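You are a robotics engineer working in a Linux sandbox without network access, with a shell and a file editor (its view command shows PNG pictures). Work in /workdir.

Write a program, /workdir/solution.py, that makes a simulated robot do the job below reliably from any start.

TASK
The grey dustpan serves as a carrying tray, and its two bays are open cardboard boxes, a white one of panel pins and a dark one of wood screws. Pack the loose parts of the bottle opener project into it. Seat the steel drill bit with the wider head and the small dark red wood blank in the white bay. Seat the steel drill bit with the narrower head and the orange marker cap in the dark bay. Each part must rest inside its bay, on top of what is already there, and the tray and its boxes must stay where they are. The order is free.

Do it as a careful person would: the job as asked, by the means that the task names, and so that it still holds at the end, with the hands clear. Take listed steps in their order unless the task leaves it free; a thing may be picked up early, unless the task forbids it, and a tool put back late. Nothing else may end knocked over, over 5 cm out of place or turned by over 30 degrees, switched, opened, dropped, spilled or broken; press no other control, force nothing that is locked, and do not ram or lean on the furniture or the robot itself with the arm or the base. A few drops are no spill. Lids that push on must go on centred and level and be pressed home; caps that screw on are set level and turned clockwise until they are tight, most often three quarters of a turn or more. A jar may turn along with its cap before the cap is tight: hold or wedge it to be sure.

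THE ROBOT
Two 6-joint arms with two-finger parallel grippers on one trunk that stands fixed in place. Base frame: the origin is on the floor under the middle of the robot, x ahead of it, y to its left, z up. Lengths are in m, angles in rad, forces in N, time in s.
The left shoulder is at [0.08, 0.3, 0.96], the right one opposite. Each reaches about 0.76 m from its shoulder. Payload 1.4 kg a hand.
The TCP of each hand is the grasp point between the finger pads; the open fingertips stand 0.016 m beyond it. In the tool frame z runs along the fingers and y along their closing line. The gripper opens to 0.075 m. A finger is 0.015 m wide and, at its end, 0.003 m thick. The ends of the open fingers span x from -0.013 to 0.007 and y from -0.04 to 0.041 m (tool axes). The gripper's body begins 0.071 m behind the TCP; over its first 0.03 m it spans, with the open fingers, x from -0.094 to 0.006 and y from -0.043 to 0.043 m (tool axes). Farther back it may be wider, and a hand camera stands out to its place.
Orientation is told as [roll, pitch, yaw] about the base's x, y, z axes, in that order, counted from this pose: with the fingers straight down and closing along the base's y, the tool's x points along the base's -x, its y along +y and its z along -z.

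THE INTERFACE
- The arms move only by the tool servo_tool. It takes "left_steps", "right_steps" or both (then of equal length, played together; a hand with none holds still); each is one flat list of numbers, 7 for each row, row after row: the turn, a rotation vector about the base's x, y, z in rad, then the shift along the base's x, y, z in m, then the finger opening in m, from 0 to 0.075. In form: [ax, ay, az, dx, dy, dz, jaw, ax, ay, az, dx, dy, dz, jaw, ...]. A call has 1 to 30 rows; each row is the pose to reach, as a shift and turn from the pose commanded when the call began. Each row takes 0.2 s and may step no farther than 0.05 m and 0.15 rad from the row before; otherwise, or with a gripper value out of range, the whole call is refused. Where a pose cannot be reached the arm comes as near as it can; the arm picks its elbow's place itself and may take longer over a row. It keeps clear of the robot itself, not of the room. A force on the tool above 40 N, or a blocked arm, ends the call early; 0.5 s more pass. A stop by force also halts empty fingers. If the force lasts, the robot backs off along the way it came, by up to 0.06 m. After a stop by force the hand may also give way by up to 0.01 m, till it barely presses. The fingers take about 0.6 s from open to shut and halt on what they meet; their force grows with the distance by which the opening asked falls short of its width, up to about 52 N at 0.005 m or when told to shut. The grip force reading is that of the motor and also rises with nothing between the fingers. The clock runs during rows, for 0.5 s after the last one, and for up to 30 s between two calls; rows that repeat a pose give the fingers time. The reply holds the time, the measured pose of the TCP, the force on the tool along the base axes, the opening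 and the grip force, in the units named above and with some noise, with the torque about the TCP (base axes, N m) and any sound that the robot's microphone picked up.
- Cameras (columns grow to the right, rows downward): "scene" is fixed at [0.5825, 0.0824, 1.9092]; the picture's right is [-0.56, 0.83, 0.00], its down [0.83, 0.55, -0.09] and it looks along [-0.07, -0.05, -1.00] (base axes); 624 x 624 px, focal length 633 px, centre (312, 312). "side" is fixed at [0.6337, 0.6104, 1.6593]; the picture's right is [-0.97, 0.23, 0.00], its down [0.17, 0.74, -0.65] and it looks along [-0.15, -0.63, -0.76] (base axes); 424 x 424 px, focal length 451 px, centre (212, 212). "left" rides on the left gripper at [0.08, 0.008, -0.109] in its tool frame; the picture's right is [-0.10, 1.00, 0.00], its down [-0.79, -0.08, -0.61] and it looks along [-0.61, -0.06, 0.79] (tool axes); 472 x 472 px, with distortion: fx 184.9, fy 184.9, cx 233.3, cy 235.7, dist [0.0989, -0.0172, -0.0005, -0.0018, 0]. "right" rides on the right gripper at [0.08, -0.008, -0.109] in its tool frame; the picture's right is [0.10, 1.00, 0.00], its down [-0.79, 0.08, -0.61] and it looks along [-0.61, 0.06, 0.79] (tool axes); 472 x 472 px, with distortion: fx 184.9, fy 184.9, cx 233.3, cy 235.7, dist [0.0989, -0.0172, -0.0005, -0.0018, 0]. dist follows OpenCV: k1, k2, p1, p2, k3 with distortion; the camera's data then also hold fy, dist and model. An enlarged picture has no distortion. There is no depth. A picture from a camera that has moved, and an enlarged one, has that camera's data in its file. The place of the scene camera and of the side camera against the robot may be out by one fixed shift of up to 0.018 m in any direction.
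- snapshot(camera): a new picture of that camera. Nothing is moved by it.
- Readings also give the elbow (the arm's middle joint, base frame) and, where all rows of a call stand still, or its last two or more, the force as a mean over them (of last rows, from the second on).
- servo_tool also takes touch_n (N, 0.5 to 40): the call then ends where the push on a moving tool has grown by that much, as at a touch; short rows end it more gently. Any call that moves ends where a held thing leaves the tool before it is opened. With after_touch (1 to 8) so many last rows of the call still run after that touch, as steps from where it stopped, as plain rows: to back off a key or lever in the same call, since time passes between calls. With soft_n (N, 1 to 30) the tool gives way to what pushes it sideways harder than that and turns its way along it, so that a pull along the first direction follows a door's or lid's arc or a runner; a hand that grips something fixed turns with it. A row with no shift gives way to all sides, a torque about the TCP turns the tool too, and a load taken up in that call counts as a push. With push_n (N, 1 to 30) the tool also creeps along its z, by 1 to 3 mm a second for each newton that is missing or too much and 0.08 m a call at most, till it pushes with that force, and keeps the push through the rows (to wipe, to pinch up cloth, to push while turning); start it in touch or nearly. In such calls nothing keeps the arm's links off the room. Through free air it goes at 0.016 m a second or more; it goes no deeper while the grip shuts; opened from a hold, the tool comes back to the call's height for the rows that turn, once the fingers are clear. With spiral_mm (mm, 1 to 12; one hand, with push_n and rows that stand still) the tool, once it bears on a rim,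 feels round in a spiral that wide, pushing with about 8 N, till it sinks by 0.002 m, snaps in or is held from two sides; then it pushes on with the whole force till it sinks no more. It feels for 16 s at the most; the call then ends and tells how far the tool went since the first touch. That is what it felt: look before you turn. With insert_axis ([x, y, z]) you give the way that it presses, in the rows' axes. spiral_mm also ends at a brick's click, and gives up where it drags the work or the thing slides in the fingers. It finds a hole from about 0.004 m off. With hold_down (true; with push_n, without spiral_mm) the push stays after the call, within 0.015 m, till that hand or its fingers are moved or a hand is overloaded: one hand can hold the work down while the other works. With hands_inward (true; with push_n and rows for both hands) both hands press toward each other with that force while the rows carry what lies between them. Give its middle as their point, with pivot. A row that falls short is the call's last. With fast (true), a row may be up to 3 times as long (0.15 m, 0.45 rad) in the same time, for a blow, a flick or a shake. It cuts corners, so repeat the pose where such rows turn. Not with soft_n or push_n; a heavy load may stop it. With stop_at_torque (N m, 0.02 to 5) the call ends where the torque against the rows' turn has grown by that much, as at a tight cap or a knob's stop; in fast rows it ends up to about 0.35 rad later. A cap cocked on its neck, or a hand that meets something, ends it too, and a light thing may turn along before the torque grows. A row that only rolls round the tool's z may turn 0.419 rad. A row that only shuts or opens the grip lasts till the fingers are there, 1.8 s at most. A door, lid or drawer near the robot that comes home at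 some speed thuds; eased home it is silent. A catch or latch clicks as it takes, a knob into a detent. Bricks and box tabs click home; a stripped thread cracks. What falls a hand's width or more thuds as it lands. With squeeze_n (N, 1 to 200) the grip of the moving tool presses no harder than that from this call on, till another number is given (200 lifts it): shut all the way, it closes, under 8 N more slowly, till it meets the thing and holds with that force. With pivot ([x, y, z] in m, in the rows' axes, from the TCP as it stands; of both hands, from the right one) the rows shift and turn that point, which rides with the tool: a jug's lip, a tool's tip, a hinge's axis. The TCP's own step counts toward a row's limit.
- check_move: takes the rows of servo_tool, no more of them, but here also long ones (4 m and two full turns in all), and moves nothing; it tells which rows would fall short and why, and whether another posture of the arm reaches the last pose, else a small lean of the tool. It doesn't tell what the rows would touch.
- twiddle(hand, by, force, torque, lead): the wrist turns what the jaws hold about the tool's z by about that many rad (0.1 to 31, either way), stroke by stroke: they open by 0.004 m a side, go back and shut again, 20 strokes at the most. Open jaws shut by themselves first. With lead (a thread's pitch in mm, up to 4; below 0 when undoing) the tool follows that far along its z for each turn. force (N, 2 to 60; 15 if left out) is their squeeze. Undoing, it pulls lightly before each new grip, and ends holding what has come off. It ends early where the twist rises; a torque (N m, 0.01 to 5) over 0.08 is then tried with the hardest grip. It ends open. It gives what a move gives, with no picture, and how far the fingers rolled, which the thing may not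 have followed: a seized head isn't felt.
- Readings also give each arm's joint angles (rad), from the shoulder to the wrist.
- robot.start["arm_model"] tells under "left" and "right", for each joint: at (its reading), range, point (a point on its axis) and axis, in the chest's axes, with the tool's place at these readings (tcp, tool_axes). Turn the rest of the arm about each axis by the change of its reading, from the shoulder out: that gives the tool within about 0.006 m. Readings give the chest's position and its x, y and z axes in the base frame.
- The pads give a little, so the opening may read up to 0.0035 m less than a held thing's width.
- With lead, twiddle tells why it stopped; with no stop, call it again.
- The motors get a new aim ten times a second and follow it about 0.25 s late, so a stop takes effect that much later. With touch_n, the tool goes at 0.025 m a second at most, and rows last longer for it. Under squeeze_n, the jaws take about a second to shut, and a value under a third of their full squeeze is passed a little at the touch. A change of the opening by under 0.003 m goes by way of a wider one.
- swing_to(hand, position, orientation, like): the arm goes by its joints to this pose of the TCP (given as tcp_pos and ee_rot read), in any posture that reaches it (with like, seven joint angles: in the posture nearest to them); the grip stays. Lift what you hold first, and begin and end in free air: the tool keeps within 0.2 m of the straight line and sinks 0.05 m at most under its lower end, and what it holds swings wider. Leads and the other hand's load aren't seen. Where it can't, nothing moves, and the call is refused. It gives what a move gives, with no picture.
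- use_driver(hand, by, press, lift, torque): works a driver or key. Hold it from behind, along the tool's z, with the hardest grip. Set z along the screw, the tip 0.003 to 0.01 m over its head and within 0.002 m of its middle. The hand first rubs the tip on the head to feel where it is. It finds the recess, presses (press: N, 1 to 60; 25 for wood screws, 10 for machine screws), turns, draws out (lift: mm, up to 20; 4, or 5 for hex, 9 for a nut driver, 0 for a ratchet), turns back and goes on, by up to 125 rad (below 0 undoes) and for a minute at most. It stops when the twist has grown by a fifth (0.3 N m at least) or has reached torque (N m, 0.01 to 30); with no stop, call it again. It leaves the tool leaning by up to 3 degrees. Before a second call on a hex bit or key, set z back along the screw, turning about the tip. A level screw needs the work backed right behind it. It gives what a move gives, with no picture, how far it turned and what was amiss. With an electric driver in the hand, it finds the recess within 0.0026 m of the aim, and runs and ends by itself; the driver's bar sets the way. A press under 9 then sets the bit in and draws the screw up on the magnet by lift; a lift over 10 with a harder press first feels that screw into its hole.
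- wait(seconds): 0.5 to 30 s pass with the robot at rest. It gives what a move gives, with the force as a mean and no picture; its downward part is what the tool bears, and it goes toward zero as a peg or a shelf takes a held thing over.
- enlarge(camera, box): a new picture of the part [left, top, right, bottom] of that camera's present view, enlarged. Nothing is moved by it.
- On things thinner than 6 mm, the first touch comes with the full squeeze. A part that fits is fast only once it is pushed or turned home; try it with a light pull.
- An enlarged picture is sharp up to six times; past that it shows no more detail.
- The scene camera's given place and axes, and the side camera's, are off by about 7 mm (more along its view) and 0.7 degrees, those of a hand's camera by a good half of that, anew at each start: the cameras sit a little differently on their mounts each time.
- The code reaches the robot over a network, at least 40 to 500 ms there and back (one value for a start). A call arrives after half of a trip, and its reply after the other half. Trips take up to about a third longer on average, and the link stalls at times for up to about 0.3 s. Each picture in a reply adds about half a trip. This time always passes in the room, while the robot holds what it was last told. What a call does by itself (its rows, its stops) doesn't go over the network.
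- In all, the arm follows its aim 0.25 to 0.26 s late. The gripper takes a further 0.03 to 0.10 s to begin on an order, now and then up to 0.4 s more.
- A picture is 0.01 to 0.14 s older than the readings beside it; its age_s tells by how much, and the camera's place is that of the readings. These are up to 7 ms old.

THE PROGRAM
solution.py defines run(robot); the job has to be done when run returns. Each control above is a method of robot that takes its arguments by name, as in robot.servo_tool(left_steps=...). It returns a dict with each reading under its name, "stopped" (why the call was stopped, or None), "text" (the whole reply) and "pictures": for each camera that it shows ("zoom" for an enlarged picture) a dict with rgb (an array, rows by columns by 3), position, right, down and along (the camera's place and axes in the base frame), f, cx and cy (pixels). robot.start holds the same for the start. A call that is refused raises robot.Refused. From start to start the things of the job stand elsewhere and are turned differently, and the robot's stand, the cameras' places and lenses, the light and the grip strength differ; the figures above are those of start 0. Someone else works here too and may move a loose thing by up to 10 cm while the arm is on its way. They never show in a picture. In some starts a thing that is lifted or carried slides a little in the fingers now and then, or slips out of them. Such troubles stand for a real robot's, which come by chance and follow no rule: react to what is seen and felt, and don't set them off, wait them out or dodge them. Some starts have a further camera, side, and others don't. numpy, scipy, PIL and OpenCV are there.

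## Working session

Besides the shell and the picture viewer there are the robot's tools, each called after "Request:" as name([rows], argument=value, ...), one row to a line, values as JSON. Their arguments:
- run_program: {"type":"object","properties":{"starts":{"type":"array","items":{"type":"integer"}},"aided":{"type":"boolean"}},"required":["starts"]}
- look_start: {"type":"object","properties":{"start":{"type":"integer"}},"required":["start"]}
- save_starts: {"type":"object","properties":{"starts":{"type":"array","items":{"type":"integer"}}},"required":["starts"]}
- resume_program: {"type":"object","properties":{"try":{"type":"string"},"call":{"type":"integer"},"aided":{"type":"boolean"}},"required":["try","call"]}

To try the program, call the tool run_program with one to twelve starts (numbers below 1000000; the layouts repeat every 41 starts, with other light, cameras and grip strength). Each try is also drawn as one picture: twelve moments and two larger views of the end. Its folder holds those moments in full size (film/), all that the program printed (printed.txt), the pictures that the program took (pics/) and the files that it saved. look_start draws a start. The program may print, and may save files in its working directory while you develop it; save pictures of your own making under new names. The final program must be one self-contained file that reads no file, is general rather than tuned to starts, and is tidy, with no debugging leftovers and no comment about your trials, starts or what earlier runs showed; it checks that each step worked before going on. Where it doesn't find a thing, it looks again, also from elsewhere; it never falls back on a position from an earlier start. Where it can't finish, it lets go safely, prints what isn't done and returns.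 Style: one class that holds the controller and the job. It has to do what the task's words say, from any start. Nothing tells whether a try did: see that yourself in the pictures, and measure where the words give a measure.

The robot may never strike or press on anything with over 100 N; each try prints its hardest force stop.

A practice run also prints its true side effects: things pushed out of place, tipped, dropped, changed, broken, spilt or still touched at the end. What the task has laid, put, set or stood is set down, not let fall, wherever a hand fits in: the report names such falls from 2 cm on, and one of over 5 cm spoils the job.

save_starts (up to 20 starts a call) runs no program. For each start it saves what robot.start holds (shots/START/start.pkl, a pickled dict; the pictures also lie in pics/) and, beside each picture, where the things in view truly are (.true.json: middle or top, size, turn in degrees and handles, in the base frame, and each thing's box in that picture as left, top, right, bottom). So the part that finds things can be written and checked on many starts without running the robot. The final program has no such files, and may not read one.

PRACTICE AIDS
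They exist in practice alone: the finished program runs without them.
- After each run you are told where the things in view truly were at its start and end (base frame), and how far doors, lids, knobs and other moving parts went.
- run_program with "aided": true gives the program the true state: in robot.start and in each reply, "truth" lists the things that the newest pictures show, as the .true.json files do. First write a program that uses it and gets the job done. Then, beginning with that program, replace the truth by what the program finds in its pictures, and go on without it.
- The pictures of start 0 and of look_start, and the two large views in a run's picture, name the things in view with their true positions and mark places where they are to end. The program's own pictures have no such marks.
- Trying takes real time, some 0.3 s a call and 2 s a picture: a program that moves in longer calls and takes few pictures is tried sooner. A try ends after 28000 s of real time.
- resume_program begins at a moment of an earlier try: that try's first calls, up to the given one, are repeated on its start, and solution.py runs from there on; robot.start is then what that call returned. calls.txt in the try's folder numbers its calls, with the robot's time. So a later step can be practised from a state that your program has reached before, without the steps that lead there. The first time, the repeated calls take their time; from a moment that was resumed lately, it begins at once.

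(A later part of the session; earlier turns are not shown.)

```bash
cd /workdir && wc -l dev/src/*.py && cat dev/src/a_head.py && cat dev/src/b_arm.py
```

```text
  485 dev/src/a_head.py
  162 dev/src/b_arm.py
  203 dev/src/c_sight.py
  318 dev/src/d_scene.py
  187 dev/src/e_plan.py
  230 dev/src/f_job.py
 1585 total
"""Packs two drill bits, a wood blank and a marker cap into the two boxes in the dustpan.

The scene camera gives a map of the bench: its wood grain, the tray, the bays and the parts.
Each hand finds its true pose on that map by matching the grain in its own camera. Grasp and
release are planned together against a height map, and every step is checked before the next.
Lengths are in m, angles in rad; a pose is a position and a rotation matrix.
"""
from functools import partial
from types import SimpleNamespace as Record

import cv2
import numpy as np
from scipy import ndimage
from scipy.spatial.transform import Rotation

X, Y, Z = np.eye(3)
DOWN = np.diag([-1.0, 1.0, -1.0])
HANDS = {"left": 1, "right": -1}
JAW_OPEN = 0.075
LET_GO = 0.006
EMPTY = 0.004
PRESSING = 0.019
FINGERTIP = 0.016
PINCH = np.array([-0.002, 0.0, 0.008])

# Joints, in order: heading, shoulder, elbow bend, wrist pitch, wrist swing, roll.
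SHOULDER_OUT, UPPER_ARM, FOREARM, WRIST = 0.020, 0.264, 0.2523, 0.074
FOREARM_KINK = 0.24
WRIST_TO_TCP = np.array([0.044, 0.0, 0.166])
RAISE = np.array([0.0, -1.0, 0.0, 0.0, 0.0, 0.0])
JOINT_LOW = np.array([-1.5, -0.6, 0.24, -1.5, -1.5, -2.03])
JOINT_HIGH = np.array([1.5, 2.0, 2.6, 1.49, 1.5, 2.03])
JOINT_RESERVE = np.array([0.1, 0.1, 0.15, 0.07, 0.2, 0.08])
JOINT_DOUBT = np.array([0.005, 0.006, 0.006, 0.025, 0.025, 0.06])
HEADING_PLAY = 0.0022
STEERING = [0, 1, 3]

BENCH = 0.900
RIM = BENCH + 0.055
FILL = BENCH + 0.007
TRAY_HALF = np.array([0.109, 0.122])
BOX_HALF = np.array([0.056, 0.036])
BOTTOM_HALF = np.array([0.053, 0.031])
CARD = 0.0014
MAP_ORIGIN = np.array([0.15, -0.80])
MAP_SIZE = np.array([0.90, 1.60])
MAP_MIDDLE = np.r_[MAP_ORIGIN + MAP_SIZE / 2, BENCH]
MAP_DOUBT = np.array([0.018, 0.018, 0.006, 0.008, 0.008, 0.012, 0.015])
GRAIN_CELL = 0.0005
RELIEF_CELL = 0.001

# A part lies along its own x, head forward; a piece is (from, to, half width).
PARTS = {
    "wide drill bit": dict(
        bay="white", colour="steel", square=False, balance=0.020, hold=(-0.030, 0.012),
        pieces=[(-0.0455, 0.0275, 0.005), (0.0275, 0.0425, 0.0175), (0.0425, 0.0455, 0.001)]),
    "wood blank": dict(
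        bay="white", colour="red", square=True, balance=0.0, hold=(-0.018, 0.018),
        pieces=[(-0.028, 0.028, 0.0108)]),
    "narrow drill bit": dict(
        bay="dark", colour="steel", square=False, balance=0.005, hold=(-0.030, 0.015),
        pieces=[(-0.0455, 0.0330, 0.005), (0.0330, 0.0425, 0.010), (0.0425, 0.0455, 0.001)]),
    "marker cap": dict(
        bay="dark", colour="orange", square=False, balance=0.0, hold=(-0.016, 0.016),
        pieces=[(-0.026, 0.026, 0.0068)]),
}


def rotation(vector):
    vector = np.asarray(vector, float)
    return Rotation.from_rotvec(vector.reshape(-1, 3)).as_matrix().reshape(*vector.shape, 3)


def about(axis, angle):
    return rotation(np.multiply.outer(angle, axis))


def turn_between(start, end):
    return Rotation.from_matrix(end @ inverse(start)).as_rotvec()


def heading_of(rot):
    return np.arctan2(rot[1, 0], rot[0, 0])


def inverse(rot):
    return np.swapaxes(rot, -1, -2)


def turned(rot, vector):
    return (rot @ np.asarray(vector)[..., None])[..., 0]


def placed(points, pos, rot):
    """Points of a body at one pose, or at each of many."""
    return points @ inverse(rot) + pos[..., None, :]


def length(vector):
    return np.linalg.norm(vector, axis=-1)


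def dot(a, b):
    return (a * b).sum(axis=-1, keepdims=True)


def unit(vector):
    return vector / np.maximum(length(vector), 1e-9)[..., None]


def vectors(*parts):
    return np.stack(np.broadcast_arrays(*parts), axis=-1).astype(float)


def polyline(corners, step):
    corners = np.asarray(corners, float)
    return np.vstack([np.linspace(a, b, int(length(b - a) / step) + 1, endpoint=False)
                      for a, b in zip(corners, corners[1:])])


def over(value, limit):
    return np.maximum(value - limit, 0.0)


def ramp(value, low, high):
    return np.clip((value - low) / (high - low), 0.0, 1.0)


def scatter(shift, turn):
    """The covariance of a pose that is uncertain by this much."""
    return np.diag(np.repeat([shift, turn], 3) ** 2)


def blur(image, sigma):
    return cv2.GaussianBlur(image.astype(np.float32), (0, 0), sigma)


def disc(radius):
    return cv2.getStructuringElement(cv2.MORPH_ELLIPSE, (2 * int(round(radius)) + 1,) * 2)


def blobs(mask, radius):
    """Outlines of those parts of a mask that have room for a disc of this radius."""
    mask = cv2.morphologyEx(mask.astype(np.uint8), cv2.MORPH_OPEN, disc(radius))
    return cv2.findContours(mask, cv2.RETR_EXTERNAL, cv2.CHAIN_APPROX_SIMPLE)[0]


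def paint(mask, pixels):
    """Fills the hull of these places in a mask."""
    cv2.fillConvexPoly(mask, cv2.convexHull(np.round(pixels).astype(np.int32)), 1)


def sample(image, pixels):
    """Bilinear values at (column, row) places; zero outside the image."""
    flat = np.clip(pixels, -9, 30000).reshape(-1, 2).astype(np.float32)
    padded = np.pad(flat, ((0, 1024 - len(flat) % 1024), (0, 0))).reshape(-1, 1024, 2)
    values = cv2.remap(np.asarray(image, np.float32), padded, None, cv2.INTER_LINEAR)
    values = values.reshape(-1, *image.shape[2:])[:len(flat)]
    return values.reshape(pixels.shape[:-1] + image.shape[2:])


def search(cost, seeds, spread, size=300, rounds=10):
    """Least of cost, which rates many parameter rows at once, by a shrinking random search."""
    rng = np.random.default_rng(0)
    best = np.atleast_2d(np.asarray(seeds, float))
    costs = cost(best)
    for scale in np.geomspace(1.0, 0.03, rounds):
        a, b, c = best[rng.integers(len(best), size=(3, size))]
        trial = a + rng.normal(size=a.shape) * spread * scale
        trial += (b - c) * rng.choice([0.0, 0.6], (size, 1)) * (scale < 1.0)
        best, costs = np.vstack([best, trial]), np.r_[costs, cost(trial)]
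        keep = np.argsort(costs)[:size // 10]
        best, costs = best[keep], costs[keep]
    return best[0], costs[0]


def view_of(picture):
    axes = np.array([picture["right"], picture["down"], picture["along"]]).T
    return Record(pos=np.array(picture["position"], float),
                  rot=Rotation.from_matrix(axes).as_matrix(),
                  focal=np.array([picture["f"], picture.get("fy", picture["f"])]),
                  centre=np.array([picture["cx"], picture["cy"]]) - 0.5,
                  dist=picture.get("dist"), rgb=np.asarray(picture["rgb"], np.float32),
                  hidden=np.zeros(picture["rgb"].shape[:2], np.uint8))


def project(view, points):
    local = (points - view.pos) @ view.rot
    depth = np.maximum(local[..., 2], 1e-4)
    x, y = np.clip(local[..., 0] / depth, -3, 3), np.clip(local[..., 1] / depth, -3, 3)
    if view.dist is not None:
        k1, k2, p1, p2, k3 = view.dist
        r = np.minimum(x * x + y * y, 3.0)
        gain = 1 + r * (k1 + r * (k2 + r * k3))
        x, y = (x * gain + 2 * p1 * x * y + p2 * (r + 2 * x * x),
                y * gain + p1 * (r + 2 * y * y) + 2 * p2 * x * y)
    return view.centre + view.focal * vectors(x, y)


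def rays_at(view, pixels):
    """The directions in which an enlarged picture shows these places."""
    flat = (pixels - view.centre) / view.focal
    return unit(vectors(flat[..., 0], flat[..., 1], 1)) @ view.rot.T


def to_level(eye, rays, level=BENCH):
    """Rays from the eye, stretched down to a level."""
    return rays * ((level - eye[2]) / np.minimum(rays[..., 2], -1e-4))[..., None]


def grid(xs, ys, z):
    return vectors(xs[:, None], ys[None, :], z)


def map_grid(cell, z):
    xs, ys = (o + cell * np.arange(round(s / cell)) for o, s in zip(MAP_ORIGIN, MAP_SIZE))
    return grid(xs, ys, z)


def map_pixels(points, cell):
    return ((points[..., :2] - MAP_ORIGIN) / cell)[..., ::-1]


def brightness(rgb):
    return np.log(rgb.mean(axis=-1) + 8)


def colours(rgb):
    """How well each pixel fits each material, 0 to 1, judged against the tint of the wood."""
    tints = np.log(blur(rgb, 1.0) + 4) @ np.float32([[1, 0, 1], [-1, 1, 0], [0, -1, 0]])
    wooden = (tints[..., 1] > 0.25) & (tints[..., 0] > 0.08) & (tints[..., 0] < 0.5)
    usual = np.median(tints[wooden], axis=0) if wooden.mean() > 0.03 else [0.25, 0.42, 5.1]
    red, yellow, light = np.moveaxis(tints - usual, -1, 0)
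    reddish = ramp(red - 0.6 * yellow, 0.11, 0.21)
    vivid = ramp(red + np.maximum(light / 2, -0.2), 0.22, 0.32)
    return {"wood": ramp(red, 0.22, 0.12) * ramp(red, -0.16, -0.10) * ramp(yellow, -0.20, -0.10),
            "steel": (1 - reddish) * ramp(yellow, -0.04, -0.18),
            "red": reddish * (1 - vivid),
            "orange": reddish * vivid,
            "bright": ramp(light, -1.1, -0.2)}


def grain(rgb, mask, cell):
    """The wood's fine pattern within the mask, free of light and shade."""
    mask = mask.astype(np.float32)

    def mean(values, radius):
        return blur(values * mask, radius / cell) / np.maximum(blur(mask, radius / cell), 1e-3)

    level = brightness(rgb)
    detail = (mean(level, 0.0006) - mean(level, 0.003)) * mask
    return detail / np.sqrt(mean(detail ** 2, 0.008) + 0.012 ** 2)


def pattern_around(view, pos, rot, half):
    """The fine pattern that a picture shows on a level rectangle."""
    xs, ys = (GRAIN_CELL * np.arange(-count, count + 1) for count in half // GRAIN_CELL)
    level = brightness(sample(view.rgb, project(view, placed(grid(xs, ys, 0), pos, rot))))
    return np.tanh(5 * (blur(level, 0.8) - blur(level, 4)))


def changes(rgb, before):
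    """How far the fine pattern differs, 0 to 1, from an earlier picture's, but for small shifts."""
    levels = (brightness(blur(each, 0.8)) for each in (rgb, before))
    now, then = (level - blur(level, 2.5) for level in levels)
    least, matched = np.inf, then
    for shift in np.ndindex(9, 9):
        shifted = np.roll(then, np.subtract(shift, 4), (0, 1))
        misfit = cv2.blur(np.minimum(np.abs(now - shifted), 0.1), (41, 41))
        least, matched = np.minimum(least, misfit), np.where(misfit < least, shifted, matched)
    strength = blur(now ** 2 + matched ** 2, 2) + 0.03 ** 2
    return ramp(blur((now - matched) ** 2, 2) / strength, 0.25, 0.6)


def edge_field(rgb):
    """Each pixel's edge direction, doubled so that it doesn't matter which side is darker."""
    down, right = np.gradient(np.log(blur(rgb, 0.9) + 12), axis=(0, 1))
    doubled = ((right + 1j * down) ** 2).sum(axis=-1)
    return vectors(doubled.real, doubled.imag) / (np.abs(doubled)[..., None] + 0.006)


def resting_pose(part, x, y, yaw, floor=BENCH):
    """The pose in which a part lies on a level floor."""
    tail, _, thin = part.pieces[0]
    neck, _, thick = max(part.pieces, key=lambda piece: piece[2])
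    pitch = (thick - thin) / max(neck - tail, 1e-3)
    return vectors(x, y, floor + thin - tail * pitch), about(Z, yaw) @ about(Y, -pitch)


def settled(part, pose):
    """The pose in which a part lies on the boxes' fill, straight below this one."""
    return resting_pose(part, *pose.pos[:2], heading_of(pose.rot), FILL)


def leaning_pose(part, x, y, yaw, relief):
    """The pose in which a part lies lowest on a height map."""
    along, thick = np.vstack([vectors(np.linspace(start, end, int((end - start) / 0.005) + 2), half)
                              for start, end, half in part.pieces]).T
    pos = vectors(x, y, BENCH)
    rot = about(Z, yaw)[..., None, :, :] @ about(Y, np.radians(np.arange(-48, 49, 3)))
    axis = pos[..., None, None, :] + along[:, None] * rot[..., None, :, 0]
    rise = (BENCH + sample(relief, map_pixels(axis, RELIEF_CELL)) + thick - axis[..., 2]).max(-1)
    lowest = np.eye(rise.shape[-1])[(rise + part.balance * rot[..., 2, 0]).argmin(axis=-1)]
    return pos + dot(lowest, rise) * Z, (lowest[..., None, None] * rot).sum(axis=-3)


def tray_corners(pos, rot):
    (a, b), high = TRAY_HALF, RIM - BENCH
    return placed(vectors([a, -a, -a, -0.06], [[-b], [b]], [0, 0, high, high]).reshape(-1, 3), pos, rot)


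def grip_of(part, tool):
    """The part's pose in the tool's frame."""
    return (part.pos - tool.pos) @ tool.rot, tool.rot.T @ part.rot


def carried(part, tool):
    """The pose of a held part when the tool has this one."""
    return Record(pos=tool.pos + tool.rot @ part.grip[0], rot=tool.rot @ part.grip[1])


def is_over(points, frame, half):
    """Whether each point lies over the rectangle around a frame's middle."""
    return np.all(np.abs((points - frame.pos) @ frame.rot)[..., :2] < half, axis=-1)


def require(condition, setback):
    if not condition:
        raise RuntimeError(setback)


def surface(part, pieces=None):
    """Points on a part's surface, in its own frame."""
    rings = []
    for start, end, half in pieces or part.pieces:
        angle = np.linspace(0, 2 * np.pi, 16 if half > 0.008 else 8, endpoint=False)
        ring = vectors(0, np.cos(angle), np.sin(angle))
        ring *= half / (np.abs(ring).max(axis=1, keepdims=True) if part.square else 1)
        rings += [ring + X * s for s in np.linspace(start, end, int((end - start) / 0.007) + 2)]
    return np.vstack(rings)


def ends_of(skin):
    """Which of the points on a part's surface are at its tail, and which at its head."""
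    return skin[:, 0] == skin[:, 0].min(), skin[:, 0] > skin[:, 0].max() - 0.004


def box_outline(part, pos, rot, eye):
    _, end, half = part.pieces[0]
    faces = np.array([np.roll(np.diag([1, a, b]), axis, axis=1)
                      for axis in range(3) for a in (-1, 1) for b in (-1, 1)]).repeat(7, axis=0)
    steps = np.tile(np.linspace(-0.75, 0.75, 7), 12)[:, None]
    points = placed((steps * faces[:, 0] + faces[:, 1] + faces[:, 2]) * [end, half, half], pos, rot)
    along, first, second = (faces[:, index] @ inverse(rot) for index in range(3))
    normals = unit(np.cross(along, points - eye))
    return (points, normals * np.sign(dot(normals, first + second)),
            (dot(first, points - eye) * dot(second, points - eye))[..., 0] < 0)


def round_outline(part, pos, rot, eye):
    pos, axis = pos[:, None], rot[:, None, :, 0]
    side = unit(np.cross(axis, pos - eye))
    arc = np.linspace(-1.1, 1.1, 14)[:, None]
    points, normals = [], []
    for index, (start, end, half) in enumerate(part.pieces[:2]):
        along = np.linspace(start + 0.002, end - 0.002, 6 if index else 16)[:, None]
        for sign, face in ((-1, start), (1, end)):
            points.append(pos + along * axis + sign * half * side)
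            normals.append(sign * side + 0 * along)
            if index == 0 and sign > 0 and len(part.pieces) > 1:
                continue
            ahead, top = np.cross(unit(pos + face * axis - eye), side), np.cross(axis, side)
            slant = dot(top, ahead)
            angles = arc[np.abs(arc[:, 0]) > 0.55 * (index and sign < 0)]
            across, out = np.sin(angles) * side, sign * np.cos(angles)
            points.append(pos + face * axis + half * (across + out * np.sign(slant) * top))
            normals.append(unit(np.abs(slant) * across + out * ahead))
    points, normals = np.concatenate(points, axis=1), np.concatenate(normals, axis=1)
    return points, normals, np.ones(points.shape[:2])


def outline(part, pos, rot, eye):
    """Points on a part's edges at many poses, their outward normals, and which are its outline."""
    return (box_outline if part.square else round_outline)(part, pos, rot, eye)


def finger_section(z):
    """Least and greatest x of a finger, and its thickness, at this z of the tool."""
    return (np.interp(z, [-0.056, -0.050, -0.038, FINGERTIP], [-0.094, -0.090, -0.058, -0.004]),
            0.0065,
            np.interp(z, [-0.060, -0.0135, FINGERTIP], [0.0285, 0.0081, 0.00285]))


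def gripper_points(opening):
    """Points on the edges of the fingers, the gripper's body and its camera, in the tool frame."""
    z = np.r_[np.arange(FINGERTIP, -0.04, -0.004), -0.044, -0.050, -0.056]
    back, front, thick = finger_section(z)
    edges = (front, 0), (front, thick), (back, 0), (back, thick * (1 + 0.4 * ramp(z, 0, -0.055)))
    points = [vectors(x, side * (opening / 2 + y), z) for side in (-1, 1) for x, y in edges]
    rails = polyline([[0.009, 0.05, 0], [-0.097, 0.05, 0], [-0.097, -0.05, 0], [0.009, -0.05, 0],
                      [0.009, 0.05, 0]], 0.015)
    motor = about(Z, np.arange(10) * np.pi / 5) @ (0.033 * X) - WRIST_TO_TCP[0] * X
    camera = np.array([[0.073, 0, -0.122], [0.087, 0, -0.137], [0.102, 0, -0.122],
                       [0.089, 0, -0.107], [0.040, 0, -0.120]])
    return np.vstack(points + [rails - Z * depth for depth in (0.060, 0.087)]
                     + [motor - Z * depth for depth in (0.140, 0.190)]
                     + [camera + Y * y for y in (-0.022, 0.0, 0.022)])


def pose_for(hand, joints):
    heading, shoulder, bend, pitch, swing, roll = np.moveaxis(joints, -1, 0)
    forearm = shoulder + bend
    tilt = forearm + FOREARM_KINK + pitch - np.pi
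    out, up = (UPPER_ARM * wave(shoulder) + FOREARM * wave(forearm) - WRIST * wave(tilt)
               for wave in (np.sin, np.cos))
    rot = about(Z, heading) @ about(Y, tilt) @ about(X, swing) @ about(Z, roll) @ DOWN
    wrist = hand.base + turned(about(Z, heading), vectors(SHOULDER_OUT + out, 0, up))
    return wrist + rot @ WRIST_TO_TCP, rot


def joints_for(hand, pos, rot):
    """The joints for a pose; where it is out of reach, the bend is negative."""
    wrist = pos - rot @ WRIST_TO_TCP - hand.base
    heading = np.arctan2(wrist[..., 1], wrist[..., 0])
    local = about(Z, -heading) @ rot @ DOWN
    tilt = np.arctan2(local[..., 0, 2], local[..., 2, 2])
    out = length(wrist[..., :2]) - SHOULDER_OUT + WRIST * np.sin(tilt)
    up = wrist[..., 2] + WRIST * np.cos(tilt)
    cosine = (out ** 2 + up ** 2 - UPPER_ARM ** 2 - FOREARM ** 2) / (2 * UPPER_ARM * FOREARM)
    bend = np.arccos(np.clip(cosine, -1, 1))
    shoulder = np.arctan2(out, up) - np.arctan2(FOREARM * np.sin(bend),
                                                UPPER_ARM + FOREARM * np.cos(bend))
    return vectors(heading, shoulder, bend - np.sqrt(2 * over(cosine, 1)),
                   tilt + np.pi - shoulder - bend - FOREARM_KINK,
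                   -np.arcsin(np.clip(local[..., 1, 2], -1, 1)),
                   np.arctan2(local[..., 1, 0], local[..., 1, 1]))


def jacobian(hand, joints):
    pos, rot = pose_for(hand, joints)
    nudged_pos, nudged_rot = pose_for(hand, joints + 1e-4 * np.eye(6))
    return np.c_[nudged_pos - pos, turn_between(rot, nudged_rot)].T / 1e-4


def joints_near(hand, pos, rot):
    """Joints within their range that hold the TCP at a place; the tool leans where it must."""
    joints = np.clip(joints_for(hand, pos, rot), JOINT_LOW, JOINT_HIGH)
    for _ in range(4):
        rates = jacobian(hand, joints)[:3, STEERING]
        joints[STEERING] += np.linalg.solve(rates, pos - pose_for(hand, joints)[0])
        joints = np.clip(joints, JOINT_LOW, JOINT_HIGH)
    return joints


def strain(joints):
    """How much of its reserve the worst joint uses; over 1 is beyond its range."""
    return 1 - (np.minimum(joints - JOINT_LOW, JOINT_HIGH - joints) / JOINT_RESERVE).min(axis=-1)


def raised(hand, joints, height):
    """The joints with the tool lifted by the shoulder alone, which is all but straight up."""
    lever = length((pose_for(hand, joints)[0] - hand.base)[..., :2]) - SHOULDER_OUT
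    return joints + np.multiply.outer(height / lever, RAISE)


def block(frame, low, high):
    """A solid between two corners, given in the frame of a body."""
    low, high = np.asarray(low, float), np.asarray(high, float)
    return Record(pos=frame.pos + frame.rot @ (low + high) / 2, rot=frame.rot,
                  half=np.abs(high - low) / 2)


def clearance(points, blocks, enough=0.03):
    """The signed distance of each point from the nearest block, up to what is enough."""
    room = np.full(points.shape[:-1], enough).ravel()
    flat = points.reshape(-1, 3).T
    index = np.flatnonzero(flat[2] < RIM + 0.03 + enough)
    flat = np.ascontiguousarray(flat[:, index])
    for solid in blocks:
        beyond = np.abs(solid.rot.T @ flat - (solid.pos @ solid.rot)[:, None]) - solid.half[:, None]
        near = np.flatnonzero(beyond.max(axis=0) < enough)
        beyond = beyond[:, near]
        distance = length(over(beyond, 0).T) + np.minimum(beyond.max(axis=0), 0)
        room[index[near]] = np.minimum(room[index[near]], distance)
    return room.reshape(points.shape[:-1])


class Packer:
    """The controller of both arms, and the job."""

    def __init__(self, robot):
        self.robot = robot
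        self.hands = [Record(name=name, side=side, jaw=JAW_OPEN, heading=0.0, bias=np.zeros(6),
                             load=None) for name, side in HANDS.items()]
        for hand in self.hands:
            pivot, shoulder = np.array(robot.start["arm_model"][hand.name]["point"][:2])
            hand.base = np.r_[pivot[:2], shoulder[2]] + robot.start["chest position"]
            self.read(hand, robot.start)
            view = view_of(robot.start["pictures"][hand.name])
            hand.aim = hand.joints
            hand.eye = (view.pos - hand.pos) @ hand.rot
            hand.eye_rot = hand.rot.T @ view.rot
        self.parts = [Record(name=name, pos=None, seated=False, tries=0, tray_before=None, **facts)
                      for name, facts in PARTS.items()]
        self.tray = None
        self.bays = {}
        self.clutter = []
        self.sightings = []
        self.map_error = np.zeros(len(MAP_DOUBT))
        self.grain_count = np.zeros(np.round(MAP_SIZE / GRAIN_CELL).astype(int), np.float32)
        self.grain_map = np.zeros((*self.grain_count.shape, 4), np.float32)

    # ------------------------------------------------------------------ moving

    @staticmethod
    def read(hand, reply):
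        """Takes in the readings; the heading trails its motor by the play in its gears."""
        hand.pos = np.array(reply[f"{hand.name}_tcp_pos"])
        hand.rot = Rotation.from_euler("xyz", reply[f"{hand.name}_ee_rot"]).as_matrix() @ DOWN
        hand.joints = joints_for(hand, hand.pos, hand.rot)
        hand.joints[0] += np.clip(hand.heading - hand.joints[0], -HEADING_PLAY, HEADING_PLAY)
        hand.heading = hand.joints[0]
        hand.width = reply[f"{hand.name}_gripper_width"]

    def servo(self, hand, aims):
        """One call with a row for each set of joints; False if it was cut short."""
        start = pose_for(hand, hand.aim)
        pos, rot = pose_for(hand, aims)
        rows = np.c_[turn_between(start[1], rot), pos - start[0], np.full(len(aims), hand.jaw)]
        reply = self.robot.servo_tool(**{f"{hand.name}_steps": rows.ravel().tolist()})
        self.read(hand, reply)
        whole = not reply["stopped"] and not any("out of reach" in key for key in reply)
        hand.aim = aims[-1] if whole else hand.joints
        return whole

    def follow(self, hand, waypoints, pace=1.0):
        """Leads the joints smoothly through the waypoints; False if that was cut short."""
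        waypoints = np.clip(np.atleast_2d(waypoints), JOINT_LOW, JOINT_HIGH)
        path = np.vstack([polyline([hand.aim, *waypoints], 0.01), waypoints[-1]])
        pos, rot = pose_for(hand, path)
        steps = np.maximum(length(np.diff(pos, axis=0)) / 0.025,
                           length(turn_between(rot[:-1], rot[1:])) / 0.09)
        progress = np.r_[0, np.cumsum(steps + 1e-9)] / pace
        eased = np.sin(np.linspace(0, np.pi / 2, int(progress[-1]) + 2)[1:]) ** 2 * progress[-1]
        aims = np.array([np.interp(eased, progress, joint) for joint in path.T]).T
        return all(self.servo(hand, aims[first:first + 30]) for first in range(0, len(aims), 30))

    def steer(self, hand, pos, under=0.001, up=Z, pressing=False):
        """Leads the soft joints on, down a line to a place on the map or until something is met.

        Heading and wrist pitch, which have the least friction, correct sideways; the shoulder
        lowers, and raises only a tool that is well too low. Gives how far it falls short.
        """
        for _ in range(20):
            miss = pos - self.estimate(hand, hand.joints).pos
            aside = miss + up * over(-miss[2], 0.0)
            lower = miss[2] < -under - 0.3 * over(self.lead(hand)[2], 0.008)
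            there = length(aside[:2]) < 0.001 and not lower and miss[2] < 0.006
            if there or self.is_blocked(hand):
                break
            rise = max(0.8 * miss[2] - 0.001, -0.012) if lower else over(miss[2], 0.003)
            rise *= rise > 0 or length(aside[:2]) < 0.003
            rates = jacobian(hand, hand.joints)[:3, STEERING]
            aim = hand.aim.copy()
            aim[STEERING] += np.linalg.solve(rates, [*aside[:2], 0.0] + rise * up)
            if not self.follow(hand, hand.joints + np.clip(aim - hand.joints, -0.07, 0.07), 0.2):
                break
        short = length(pos - self.estimate(hand, hand.joints).pos)
        if self.is_blocked(hand) and not pressing:
            self.follow(hand, hand.joints + 0.3 * (hand.aim - hand.joints), 0.2)
        return short

    @staticmethod
    def lead(hand):
        """The shift from the tool's aim to where it is; that grows as it presses on something."""
        return hand.pos - pose_for(hand, hand.aim)[0]

    def is_blocked(self, hand):
        return self.lead(hand)[2] > 0.019 or length(self.lead(hand)[:2]) > 0.017

    def glide(self, hand, shift):
        """Shifts the aim slowly along a straight line; the shoulder alone does the lifting."""
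        pos, rot = pose_for(hand, hand.aim)
        line = [raised(hand, joints_near(hand, pos + step * [1, 1, 0], rot), step[2])
                for step in np.linspace(shift / 8, shift, 8)]
        return self.follow(hand, line, 0.2)

    def hover(self, hand, target, height):
        """Comes down to this height over the target's pose on the map."""
        goal = raised(hand, self.joints_to(hand, target), height)
        return self.follow(hand, [raised(hand, goal, 0.015), goal], 0.5)

    def lift(self, hand, height):
        return self.follow(hand, raised(hand, hand.aim, height + max(self.lead(hand)[2], 0)), 0.3)

    def set_jaw(self, hand, opening):
        hand.jaw = float(np.clip(opening, 0.0, JAW_OPEN))
        self.servo(hand, np.tile(hand.aim, (3, 1)))

    @staticmethod
    def bulk(hand):
        """Points on the gripper and on what it holds, in the tool's frame."""
        load = [placed(surface(hand.load), *hand.load.grip)] if hand.load else []
        return np.vstack([gripper_points(max(hand.jaw, hand.width)), *load])

    def depth(self, hand, tool):
        """How far the hand or its load reaches below the boxes' rim at this pose."""
        return RIM - placed(self.bulk(hand), tool.pos, tool.rot)[:, 2].min()

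    def travel(self, hand, goal):
        """Goes to the goal by the joints, raised wherever something is in the way."""
        require(strain(goal) < 1.3, "that is out of the arm's reach")
        path = np.linspace(hand.aim, np.clip(goal, JOINT_LOW, JOINT_HIGH), 25)
        points, blocks = self.bulk(hand), self.obstacles(hand.load)
        heights = np.zeros(len(path))
        for _ in range(30):
            pos, rot = pose_for(hand, raised(hand, path, heights) + hand.bias)
            room = clearance(placed(points, pos + self.map_shift(pos), rot), blocks)
            heights += 0.005 * (room.min(axis=1) < 0.027)
        heights = ndimage.uniform_filter1d(ndimage.maximum_filter1d(heights, 7), 5)
        require(self.follow(hand, [*raised(hand, path, heights), goal]), "the move was cut short")

    def stance(self, hand, pos, roll):
        """The joints that hold the TCP at a place, with the fingers as steep as is easy."""
        heading = np.arctan2(*(pos - hand.base)[1::-1])
        tilts = np.radians(np.arange(15, 70, 5))
        rot = about(Z, heading) @ about(Y, -tilts) @ about(Z, roll) @ DOWN
        joints = joints_for(hand, np.asarray(pos), rot)
        return joints[np.argmin(over(strain(joints), -1.0))]

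    def park(self, hand):
        """Lifts the hand clear and takes it out of the scene camera's view of the bench."""
        goal = self.stance(hand, hand.base + [0.22, hand.side * 0.08, 0.05], 0.0)
        if np.allclose(hand.aim, goal, atol=1e-4):
            return
        if self.sightings:
            self.lift(hand, over(self.depth(hand, self.estimate(hand, hand.joints)), -0.02))
        self.travel(hand, goal)

    def lookouts(self, hand):
        """Joints from which the hand's camera overlooks its side of the bench."""
        spots = [self.tray.pos + [x, hand.side * y, 0.11]
                 for x, y in ((-0.06, 0.24), (0.0, 0.38), (0.07, 0.16))]
        stances = [self.stance(hand, spot, roll * hand.side)
                   for spot in spots for roll in (1.3, 0.0, -1.3)]
        return [joints for joints in stances if strain(joints) < 0.9]
```

```bash
cd /workdir && cat dev/src/f_job.py && cat dev/trace.py dev/faults.py dev/fa.py mk.sh dev/sum.sh
```

```text
    # ------------------------------------------------------------------ the job

    def run(self):
        ready = any(self.attempt(self.prepare, "getting ready") for _ in range(3))
        while ready and (part := self.next_part()):
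            part.tries += 1
            self.attempt(partial(self.pack, part), part.name)
            for hand in self.hands:
                self.withdraw(hand)
            self.attempt(self.survey, "looking over the bench")
        for part in self.parts:
            print(f"The {part.name} is {'seated' if part.seated else 'NOT known to be seated'} "
                  f"in the {part.bay} bay.")

    def attempt(self, step, subject):
        """Takes a step; where that meets a setback, tells of it and gives False."""
        try:
            step()
        except (RuntimeError, self.robot.Refused) as setback:
            print(f"Setback ({subject}): {setback}")
            return False
        return True

    def next_part(self):
        """The first part that isn't seated; one that keeps failing lets the others go ahead."""
        waiting = [part for part in self.parts if not part.seated and part.tries < 8]
        return min(waiting, key=lambda part: part.tries // 4, default=None)

    def prepare(self):
        """Maps the bench and finds both hands on the map."""
        for hand in self.hands:
            self.park(hand)
        for camera in ("scene", "scene", "side"):
            if not self.tray and camera in self.robot.start["pictures"]:
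                self.tray = self.find_tray(self.snapshot(camera))
        require(self.tray, "the dustpan isn't to be seen")
        self.survey()
        for x, y in ((-0.03, 0.24), (-0.03, -0.24), (0.17, 0.22), (0.17, -0.22), (0.22, 0.0),
                     (0.03, 0.44), (0.0, -0.44)):
            self.learn_grain(self.close_up(self.tray.pos + [x, y, 0], 0.14))
        for hand in self.hands:
            self.calibrate(hand)
            self.park(hand)

    def calibrate(self, hand):
        """Finds the hand's camera against its fingers, and the arm's errors against the map."""
        lookouts = self.lookouts(hand)
        for joints in lookouts[:3]:
            self.travel(hand, joints)
            if self.find_eye(hand):
                break
        matches = 0
        for joints in lookouts:
            if matches < 3:
                self.travel(hand, joints)
                matches += self.look(hand).matched
        require(matches > 1, f"the {hand.name} hand doesn't find its place by the wood grain")

    def survey(self):
        """With the hands parked, finds the bays, the parts not yet seated and the clutter."""
        view, close = self.snapshot("scene"), self.close_up(self.tray.pos, 0.16)
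        followed = {name: self.follow_box(bay, close) for name, bay in self.bays.items()}
        self.bays = close.bays = followed or self.find_bays(close)
        for part in self.parts:
            if not part.seated:
                self.locate(part, view, close)
        self.find_clutter(view)

    def locate(self, part, view, close):
        """Finds out where a part lies, and whether it is seated.

        Pins and screws can hide a part, so one that was let go in its bay and shows nowhere
        else counts as seated.
        """
        found = self.find_on_bench(part, view, enlarging=True)
        part.on_bench = found is not None
        if part.on_bench or part.tray_before is None:
            part.tray_before = close
        found = found or self.find_on_tray(part, close)
        part.seated = self.is_seated(part, found or part)
        if part.seated:
            part.pos, part.rot = settled(part, found or part)
        else:
            part.pos, part.rot = (found.pos, found.rot) if found else (None, None)

    def is_seated(self, part, pose):
        """Whether a part at this pose is in its bay, a long one with neither end on the rim."""
        bay = self.bays[part.bay]
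        if pose.pos is None or not is_over(pose.pos, bay, bay.half):
            return False
        skin = surface(part)
        heights = placed(skin, pose.pos, pose.rot)[:, 2]
        return len(part.pieces) == 1 or max(heights[end].min() for end in ends_of(skin)) < RIM - 0.006

    def seek(self, part):
        """Looks for a part with the hands' cameras."""
        for hand in sorted(self.hands, key=lambda each: length(each.base - self.bays[part.bay].pos)):
            for joints in self.lookouts(hand):
                if part.pos is None:
                    self.travel(hand, joints)
                    if found := self.find_on_bench(part, self.look(hand)):
                        part.pos, part.rot, part.on_bench = found.pos, found.rot, True
            self.park(hand)
        require(part.pos is not None, "it isn't to be seen")

    def pack(self, part):
        """Takes a part to its bay, or draws it nearer if it is hard to take where it lies."""
        if part.pos is None:
            self.seek(part)
        grasp = self.plan(part)
        if part.on_bench and grasp.cost - grasp.release.cost > 25:
            pull = self.plan_pull(part)
            if pull.cost < 150:
                return self.pull(part, pull)
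        require(grasp.cost < 120, "there is no safe way to take it")
        self.pick(part, grasp)
        self.place(part, grasp)

    def reach_for(self, part, target):
        """Brings the hand over a pose at the part, and makes sure that the part is still there."""
        hand = target.hand
        wide = placed(gripper_points(JAW_OPEN), target.pos + 0.03 * Z, target.rot)
        roomy = clearance(wide, self.obstacles()).min() > 0.006
        self.set_jaw(hand, JAW_OPEN if roomy else target.opening)
        self.travel(hand, raised(hand, self.joints_to(hand, target), 0.055))
        self.confirm(part, target)
        self.hover(hand, target, 0.04)
        self.steer(hand, target.pos + 0.035 * Z, under=0.004)
        self.confirm(part, target)
        self.set_jaw(hand, target.opening)

    def confirm(self, part, target):
        """Looks at a part from close by, and moves the target along with what is seen."""
        view = self.look(target.hand)
        if part.on_bench:
            guess = [*part.pos[:2], heading_of(part.rot)]
            found = self.fit_lying(part, self.outline_fit(part, view), guess)
            turn = found.rot @ part.rot.T
            require(found.score > 0.38 and length(found.pos - part.pos) < 0.012
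                    and abs(heading_of(turn)) < 0.2, "it doesn't lie where it was seen")
            target.pos, target.rot = found.pos + turn @ (target.pos - part.pos), turn @ target.rot
            part.pos, part.rot = found.pos, found.rot

    def pull(self, part, pull):
        self.reach_for(part, pull)
        self.steer(pull.hand, pull.pos - 0.010 * Z, pressing=True)
        self.glide(pull.hand, pull.shift)

    def pick(self, part, grasp):
        hand = grasp.hand
        self.reach_for(part, grasp)
        require(self.steer(hand, grasp.pos) < 0.006, "the fingers don't get down to it")
        self.set_jaw(hand, 0.0)
        require(abs(hand.width - grasp.width) < 0.005, "the fingers didn't close on it")
        pos, rot = grip_of(part, self.estimate(hand, hand.joints))
        hand.load, part.grasp, part.grip = part, grasp, (pos * [1, 0, 1], rot)
        part.marks = self.mark_edges(part, self.finger_view(hand))
        self.lift(hand, 0.045)
        self.has_slid(hand)

    def has_slid(self, hand):
        """Makes sure that the hand still holds its part, and sees how that now sits."""
        part = hand.load
        require(hand.width > EMPTY, "it has slipped out of the fingers")
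        held = self.fit_held(part, self.finger_view(hand))
        require(held.score > 0.25 or part.tries > 1, "how it sits in the fingers isn't to be seen")
        skin = surface(part) * [1, part.square, part.square]
        slid = held.score > 0.25 and length(placed(skin, *held.grip)
                                            - placed(skin, *part.grip)).max() > 0.002
        if slid:
            part.grip = held.grip
        return slid

    def carry(self, hand, target, aside=0.0):
        """Carries a part over the top of the target's way in, or aside of it; gives that place."""
        depth = self.depth(hand, target)
        entry = Record(pos=target.pos + depth * (target.up - Z), rot=target.rot)
        goal = raised(hand, self.joints_to(hand, entry), depth + 0.03)
        goal[0] += aside * hand.side
        self.travel(hand, goal)
        return entry.pos + depth * Z

    def place(self, part, grasp):
        """Lowers a held part into its bay, planning anew whenever it has slid, and lets go."""
        hand = grasp.hand
        release = self.plan_release(hand, part, part.grip, grasp.width, grasp.release)
        self.carry(hand, release, aside=0.33)
        self.look(hand)
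        slid, slack = self.has_slid(hand), 0.007
        for _ in range(5):
            if slid:
                release = self.plan_release(hand, part, part.grip, grasp.width, release)
            require(release.cost < grasp.release.cost + 20, "it sits badly in the fingers")
            self.steer(hand, self.carry(hand, release) + 0.014 * Z, under=0.006)
            self.look(hand)
            if slid := self.has_slid(hand):
                continue
            short = self.steer(hand, release.pos, under=0.003, up=release.up)
            require(hand.width > EMPTY, "it has slipped out of the fingers")
            if short < slack:
                return self.let_go(hand)
            depth = self.depth(hand, self.estimate(hand, hand.joints))
            self.glide(hand, depth * release.up + 0.02 * Z)
            slack = 0.016
        raise RuntimeError("it doesn't go into its bay")

    def let_go(self, hand):
        """Opens the fingers a little and draws them out; their load comes to lie below."""
        if part := hand.load:
            part.pos, part.rot = settled(part, carried(part, self.estimate(hand, hand.joints)))
        hand.load = None
        self.set_jaw(hand, hand.width + LET_GO + 0.001)
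        self.glide(hand, (0.008 + max(self.lead(hand)[2], 0)) * Z - 0.025 * hand.rot[:, 2])

    def put_back(self, hand):
        self.carry(hand, hand.load.grasp)
        self.steer(hand, hand.load.grasp.pos)

    def withdraw(self, hand):
        """Sets a part that is still held down where it lay, and parks the hand."""
        subject = f"{hand.name} hand"
        for _ in range(3):
            if not hand.load or hand.width < EMPTY or self.attempt(partial(self.put_back, hand), subject):
                break
        if hand.jaw == 0:
            self.attempt(partial(self.let_go, hand), subject)
        for _ in range(3):
            if self.attempt(partial(self.park, hand), subject):
                break
NAMES={'wide':'35 mm Forstner bit','wood':'red hardwood blank','narr':'20 mm Forstner bit','mark':'orange marker cap'}
BOX={'white':'box of panel pins','dark':'box of wood screws'}
I=lambda v:'['+' '.join('%d'%round(x) for x in np.ravel(v))+']'
F=lambda v:'['+' '.join('%.1f'%x for x in np.ravel(v))+']'
_print=print
def print(*a,**k):
    if 'file' in k: _print(*a,**k)
    else: dbg('SAY',*a)
class Traced(Packer):
    def tr(s,part):
        t=s.robot.truth.get(NAMES[part.name[:4]]); b=s.robot.truth.get(BOX[part.bay])
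        return t and b and I(mm(np.array(t['centre'])-np.array(b['centre'])*[1,1,0]))+'t%d'%t['tilt'] or ''
    def rel(s,part,pos): return I(mm(pos-s.bays[part.bay].pos*[1,1,0]))
    def n(s): return '#%d'%len(s.robot.calls)
    def match_grain(s,*a): s.lastfit=Packer.match_grain(s,*a); return s.lastfit
    def sight(s,h,v):
        s.lastfit=None; e=s.estimate(h,h.joints,True); r=Packer.sight(s,h,v); f=s.lastfit
        dbg(s.n(),'  sight' if r else 'NO SIGHT',h.name[0],*(['%.2f'%f.score,F(mm(f.pos-e.pos)),F(deg(turn_between(e.rot,f.rot)))] if f else [])); return r
    def find_eye(s,h):
        e=h.eye; r=Packer.find_eye(s,h); dbg(s.n(),'  eye' if r else 'NO EYE',F(mm(h.eye-e))); return r
    def fit_lying(s,part,*a):
        r=Packer.fit_lying(part,*a); dbg(s.n(),'  fit'+'T'*(len(a)>2),part.name[:4],'%.2f'%r.score,s.rel(part,r.pos),*([F(mm(r.pos-part.pos)),F(deg(turn_between(part.rot,r.rot))[2])] if part.pos is not None else [])); return r
    def fit_held(s,part,*a):
        r=Packer.fit_held(part,*a); d=length(placed(surface(part),*r.grip)-placed(surface(part),*part.grip)).max()
        dbg(s.n(),'  held' if d<.002 and r.score>.3 else 'SLID','%.2f'%r.score,mm(d),I(deg(turn_between(part.grip[1],r.grip[1]))[1]),s.tr(part)); return r
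    def steer(s,h,*a,**k):
        n=len(s.robot.calls); r=Packer.steer(s,h,*a,**k); dbg(s.n(),'  steer' if s.lead(h)<PRESSING else 'BLOCKED',len(s.robot.calls)-n,F(mm(r)),'lead',I(mm(s.lead(h))),h.load and s.tr(h.load) or ''); return r
    def set_jaw(s,h,w):
        p=h.pos; r=Packer.set_jaw(s,h,w); dbg(s.n(),'  jaw',mm(w),mm(h.width),'moved',F(mm(h.pos-p))); return r
    def plan(s,part,*a):
        g=Packer.plan(s,part,*a); dbg(s.n(),'PLAN',part.name[:4],s.tr(part),*([g.hand.name[0],'w%d'%mm(g.width),'%.0f %.0f'%(g.cost-g.release.cost,g.release.cost),'tilt',I(deg(np.arccos(-g.rot[2,2]))),I(mm(g.release.place[:3])),I(deg(g.release.place[3:6]))] if g else [])); return g
    def plan_release(s,h,part,grip,w,near=None):
        r=Packer.plan_release(s,h,part,grip,w,near)
        if near: dbg(s.n(),'  replan' if r.cost<near.cost+3 else 'REPLAN','%.0f'%r.cost,I(mm(r.place[:3])),I(deg(r.place[3:6])))
        return r
    def let_go(s,h):
        part=h.load; a=part and s.tr(part); Packer.let_go(s,h); dbg(s.n(),'LETGO',a,part and s.tr(part))
    def locate(s,part,*a):
        old=part.pos; Packer.locate(s,part,*a)
        if part.seated: dbg(s.n(),'SEATED',part.name[:4],s.rel(part,part.pos),s.tr(part))
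        elif part.pos is None: dbg(s.n(),'LOST',part.name[:4],s.tr(part))
        elif not part.on_bench or old is not None and length(old-part.pos)>.006: dbg(s.n(),'FOUND',part.name[:4],part.on_bench,s.rel(part,part.pos),'t%d'%(90+deg(np.arcsin(part.rot[2,0]))),s.tr(part))
    def plan_pull(s,part):
        g=Packer.plan_pull(s,part); dbg(s.n(),'PULL','%.0f'%g.cost,mm(g.opening),I(mm(g.shift))); return g
def run(robot):
    R=Rec(robot); t=_time.process_time()
    try: globals().get('Faulty',Traced)(R).run()
    finally: R.save(); dbg('CPU %.0f'%(_time.process_time()-t))

class Faulty(Traced):
    todo=None
    def fault(s,part,*kinds):
        if s.todo is None:
            import os; s.rng=np.random.default_rng(int(abs(s.robot.start['pictures']['scene']['position'][0])*1e6)); s.todo={k:list(v) for k,v in FAULTS.items()}
        q=s.todo.get(part.name[:4])
        if q and q[0] in kinds: dbg(s.n(),'FAULT',q[0]); return q.pop(0)
    def squeeze(s,h,n): s.read(h,s.robot.servo_tool(**{h.name+'_steps':[0]*7*3,'squeeze_n':n}))
    def drop(s,h): s.set_jaw(h,h.width+.012); s.set_jaw(h,0)
    def carry(s,h,target,aside=0.0):
        part=h.load; f=s.fault(part,*(('weak1','drop1','early') if aside else ('weak2','drop2','mid')))
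        if f in('weak1','weak2'):
            s.squeeze(h,WEAK)
            try: return Traced.carry(s,h,target,aside)
            finally: dbg(s.n(),'WEAK',mm(h.width),s.tr(part),I(mm(h.pos))); s.squeeze(h,200); dbg('THEN',I(mm(h.pos)))
        if f in('drop1','drop2'): s.drop(h); raise RuntimeError('injected')
        if f in('mid','early'):
            old=s.travel; s.travel=lambda h,g: old(h,h.aim+s.rng.uniform(.4,.95)*(g-h.aim)); Traced.carry(s,h,target,aside); del s.travel
            s.drop(h); raise RuntimeError('injected')
        return Traced.carry(s,h,target,aside)
    def steer(s,h,pos,**k):
        if 'up' in k:
            part=h.load; f=s.fault(part,'drop3','prop','block','weak3')
            if f=='drop3': s.drop(h); raise RuntimeError('injected')
            if f=='weak3':
                s.squeeze(h,WEAK); r=Traced.steer(s,h,pos,**k); s.squeeze(h,200); return r
            if f:
                ax=carried(part,s.estimate(h,h.joints)).rot[:,0]*[1,1,0]; r=Traced.steer(s,h,pos+unit(ax)*(.02 if len(part.pieces)>1 else .04),**k)
                return r*(f=='block')
        return Traced.steer(s,h,pos,**k)
    def pack(s,part):
        if s.fault(part,'blind'): part.pos=None
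        if s.fault(part,'move'):
            g=s.plan(part); h=g.hand; old=part.pos,part.rot; s.pick(part,g)
            for _ in range(500):
                a=s.rng.uniform(0,7); d=s.rng.uniform(.04,.1)*np.array([np.cos(a),np.sin(a),0]); R=about(Z,s.rng.uniform(-1.2,1.2))
                t=Record(pos=g.pos+d,rot=R@g.rot,up=Z); q=carried(part,t); pts=placed(surface(part),q.pos,q.rot)
                if s.pose_cost(h,t.pos[None],t.rot[None],g.opening,s.obstacles(part))[0]<8 and clearance(pts,s.obstacles(part)[1:]).min()>.008 and pts[:,0].min()>s.tray.pos[0]-.12: break
            else: t=g
            part.grasp=t; s.withdraw(h); part.pos,part.rot=old
        return Traced.pack(s,part)
WEAK=1
FAULTS=dict(wide=['weak1','prop'],wood=['blind','mid'],narr=['move','prop'],mark=['blind','drop2','mid'])
#!/bin/sh
cd /workdir; for d in runs/$1*; do printf "== $d"; grep -E '^(#[0-9]* )?[A-Z]|!!' $d/dbg.txt | grep -v 'SAY The .* is seated' | cut -c1-170 | sed 's/  */ /g; s/lead //' | tr '\n' ' ' | sed 's/\(#[0-9]*\) PLAN/\n\1/g; s/#[0-9]* \(SEATED\) [a-z]*/\1/g; s/#[0-9]* LETGO/LETGO/g'; echo; donecat: mk.sh: No such file or directory
```

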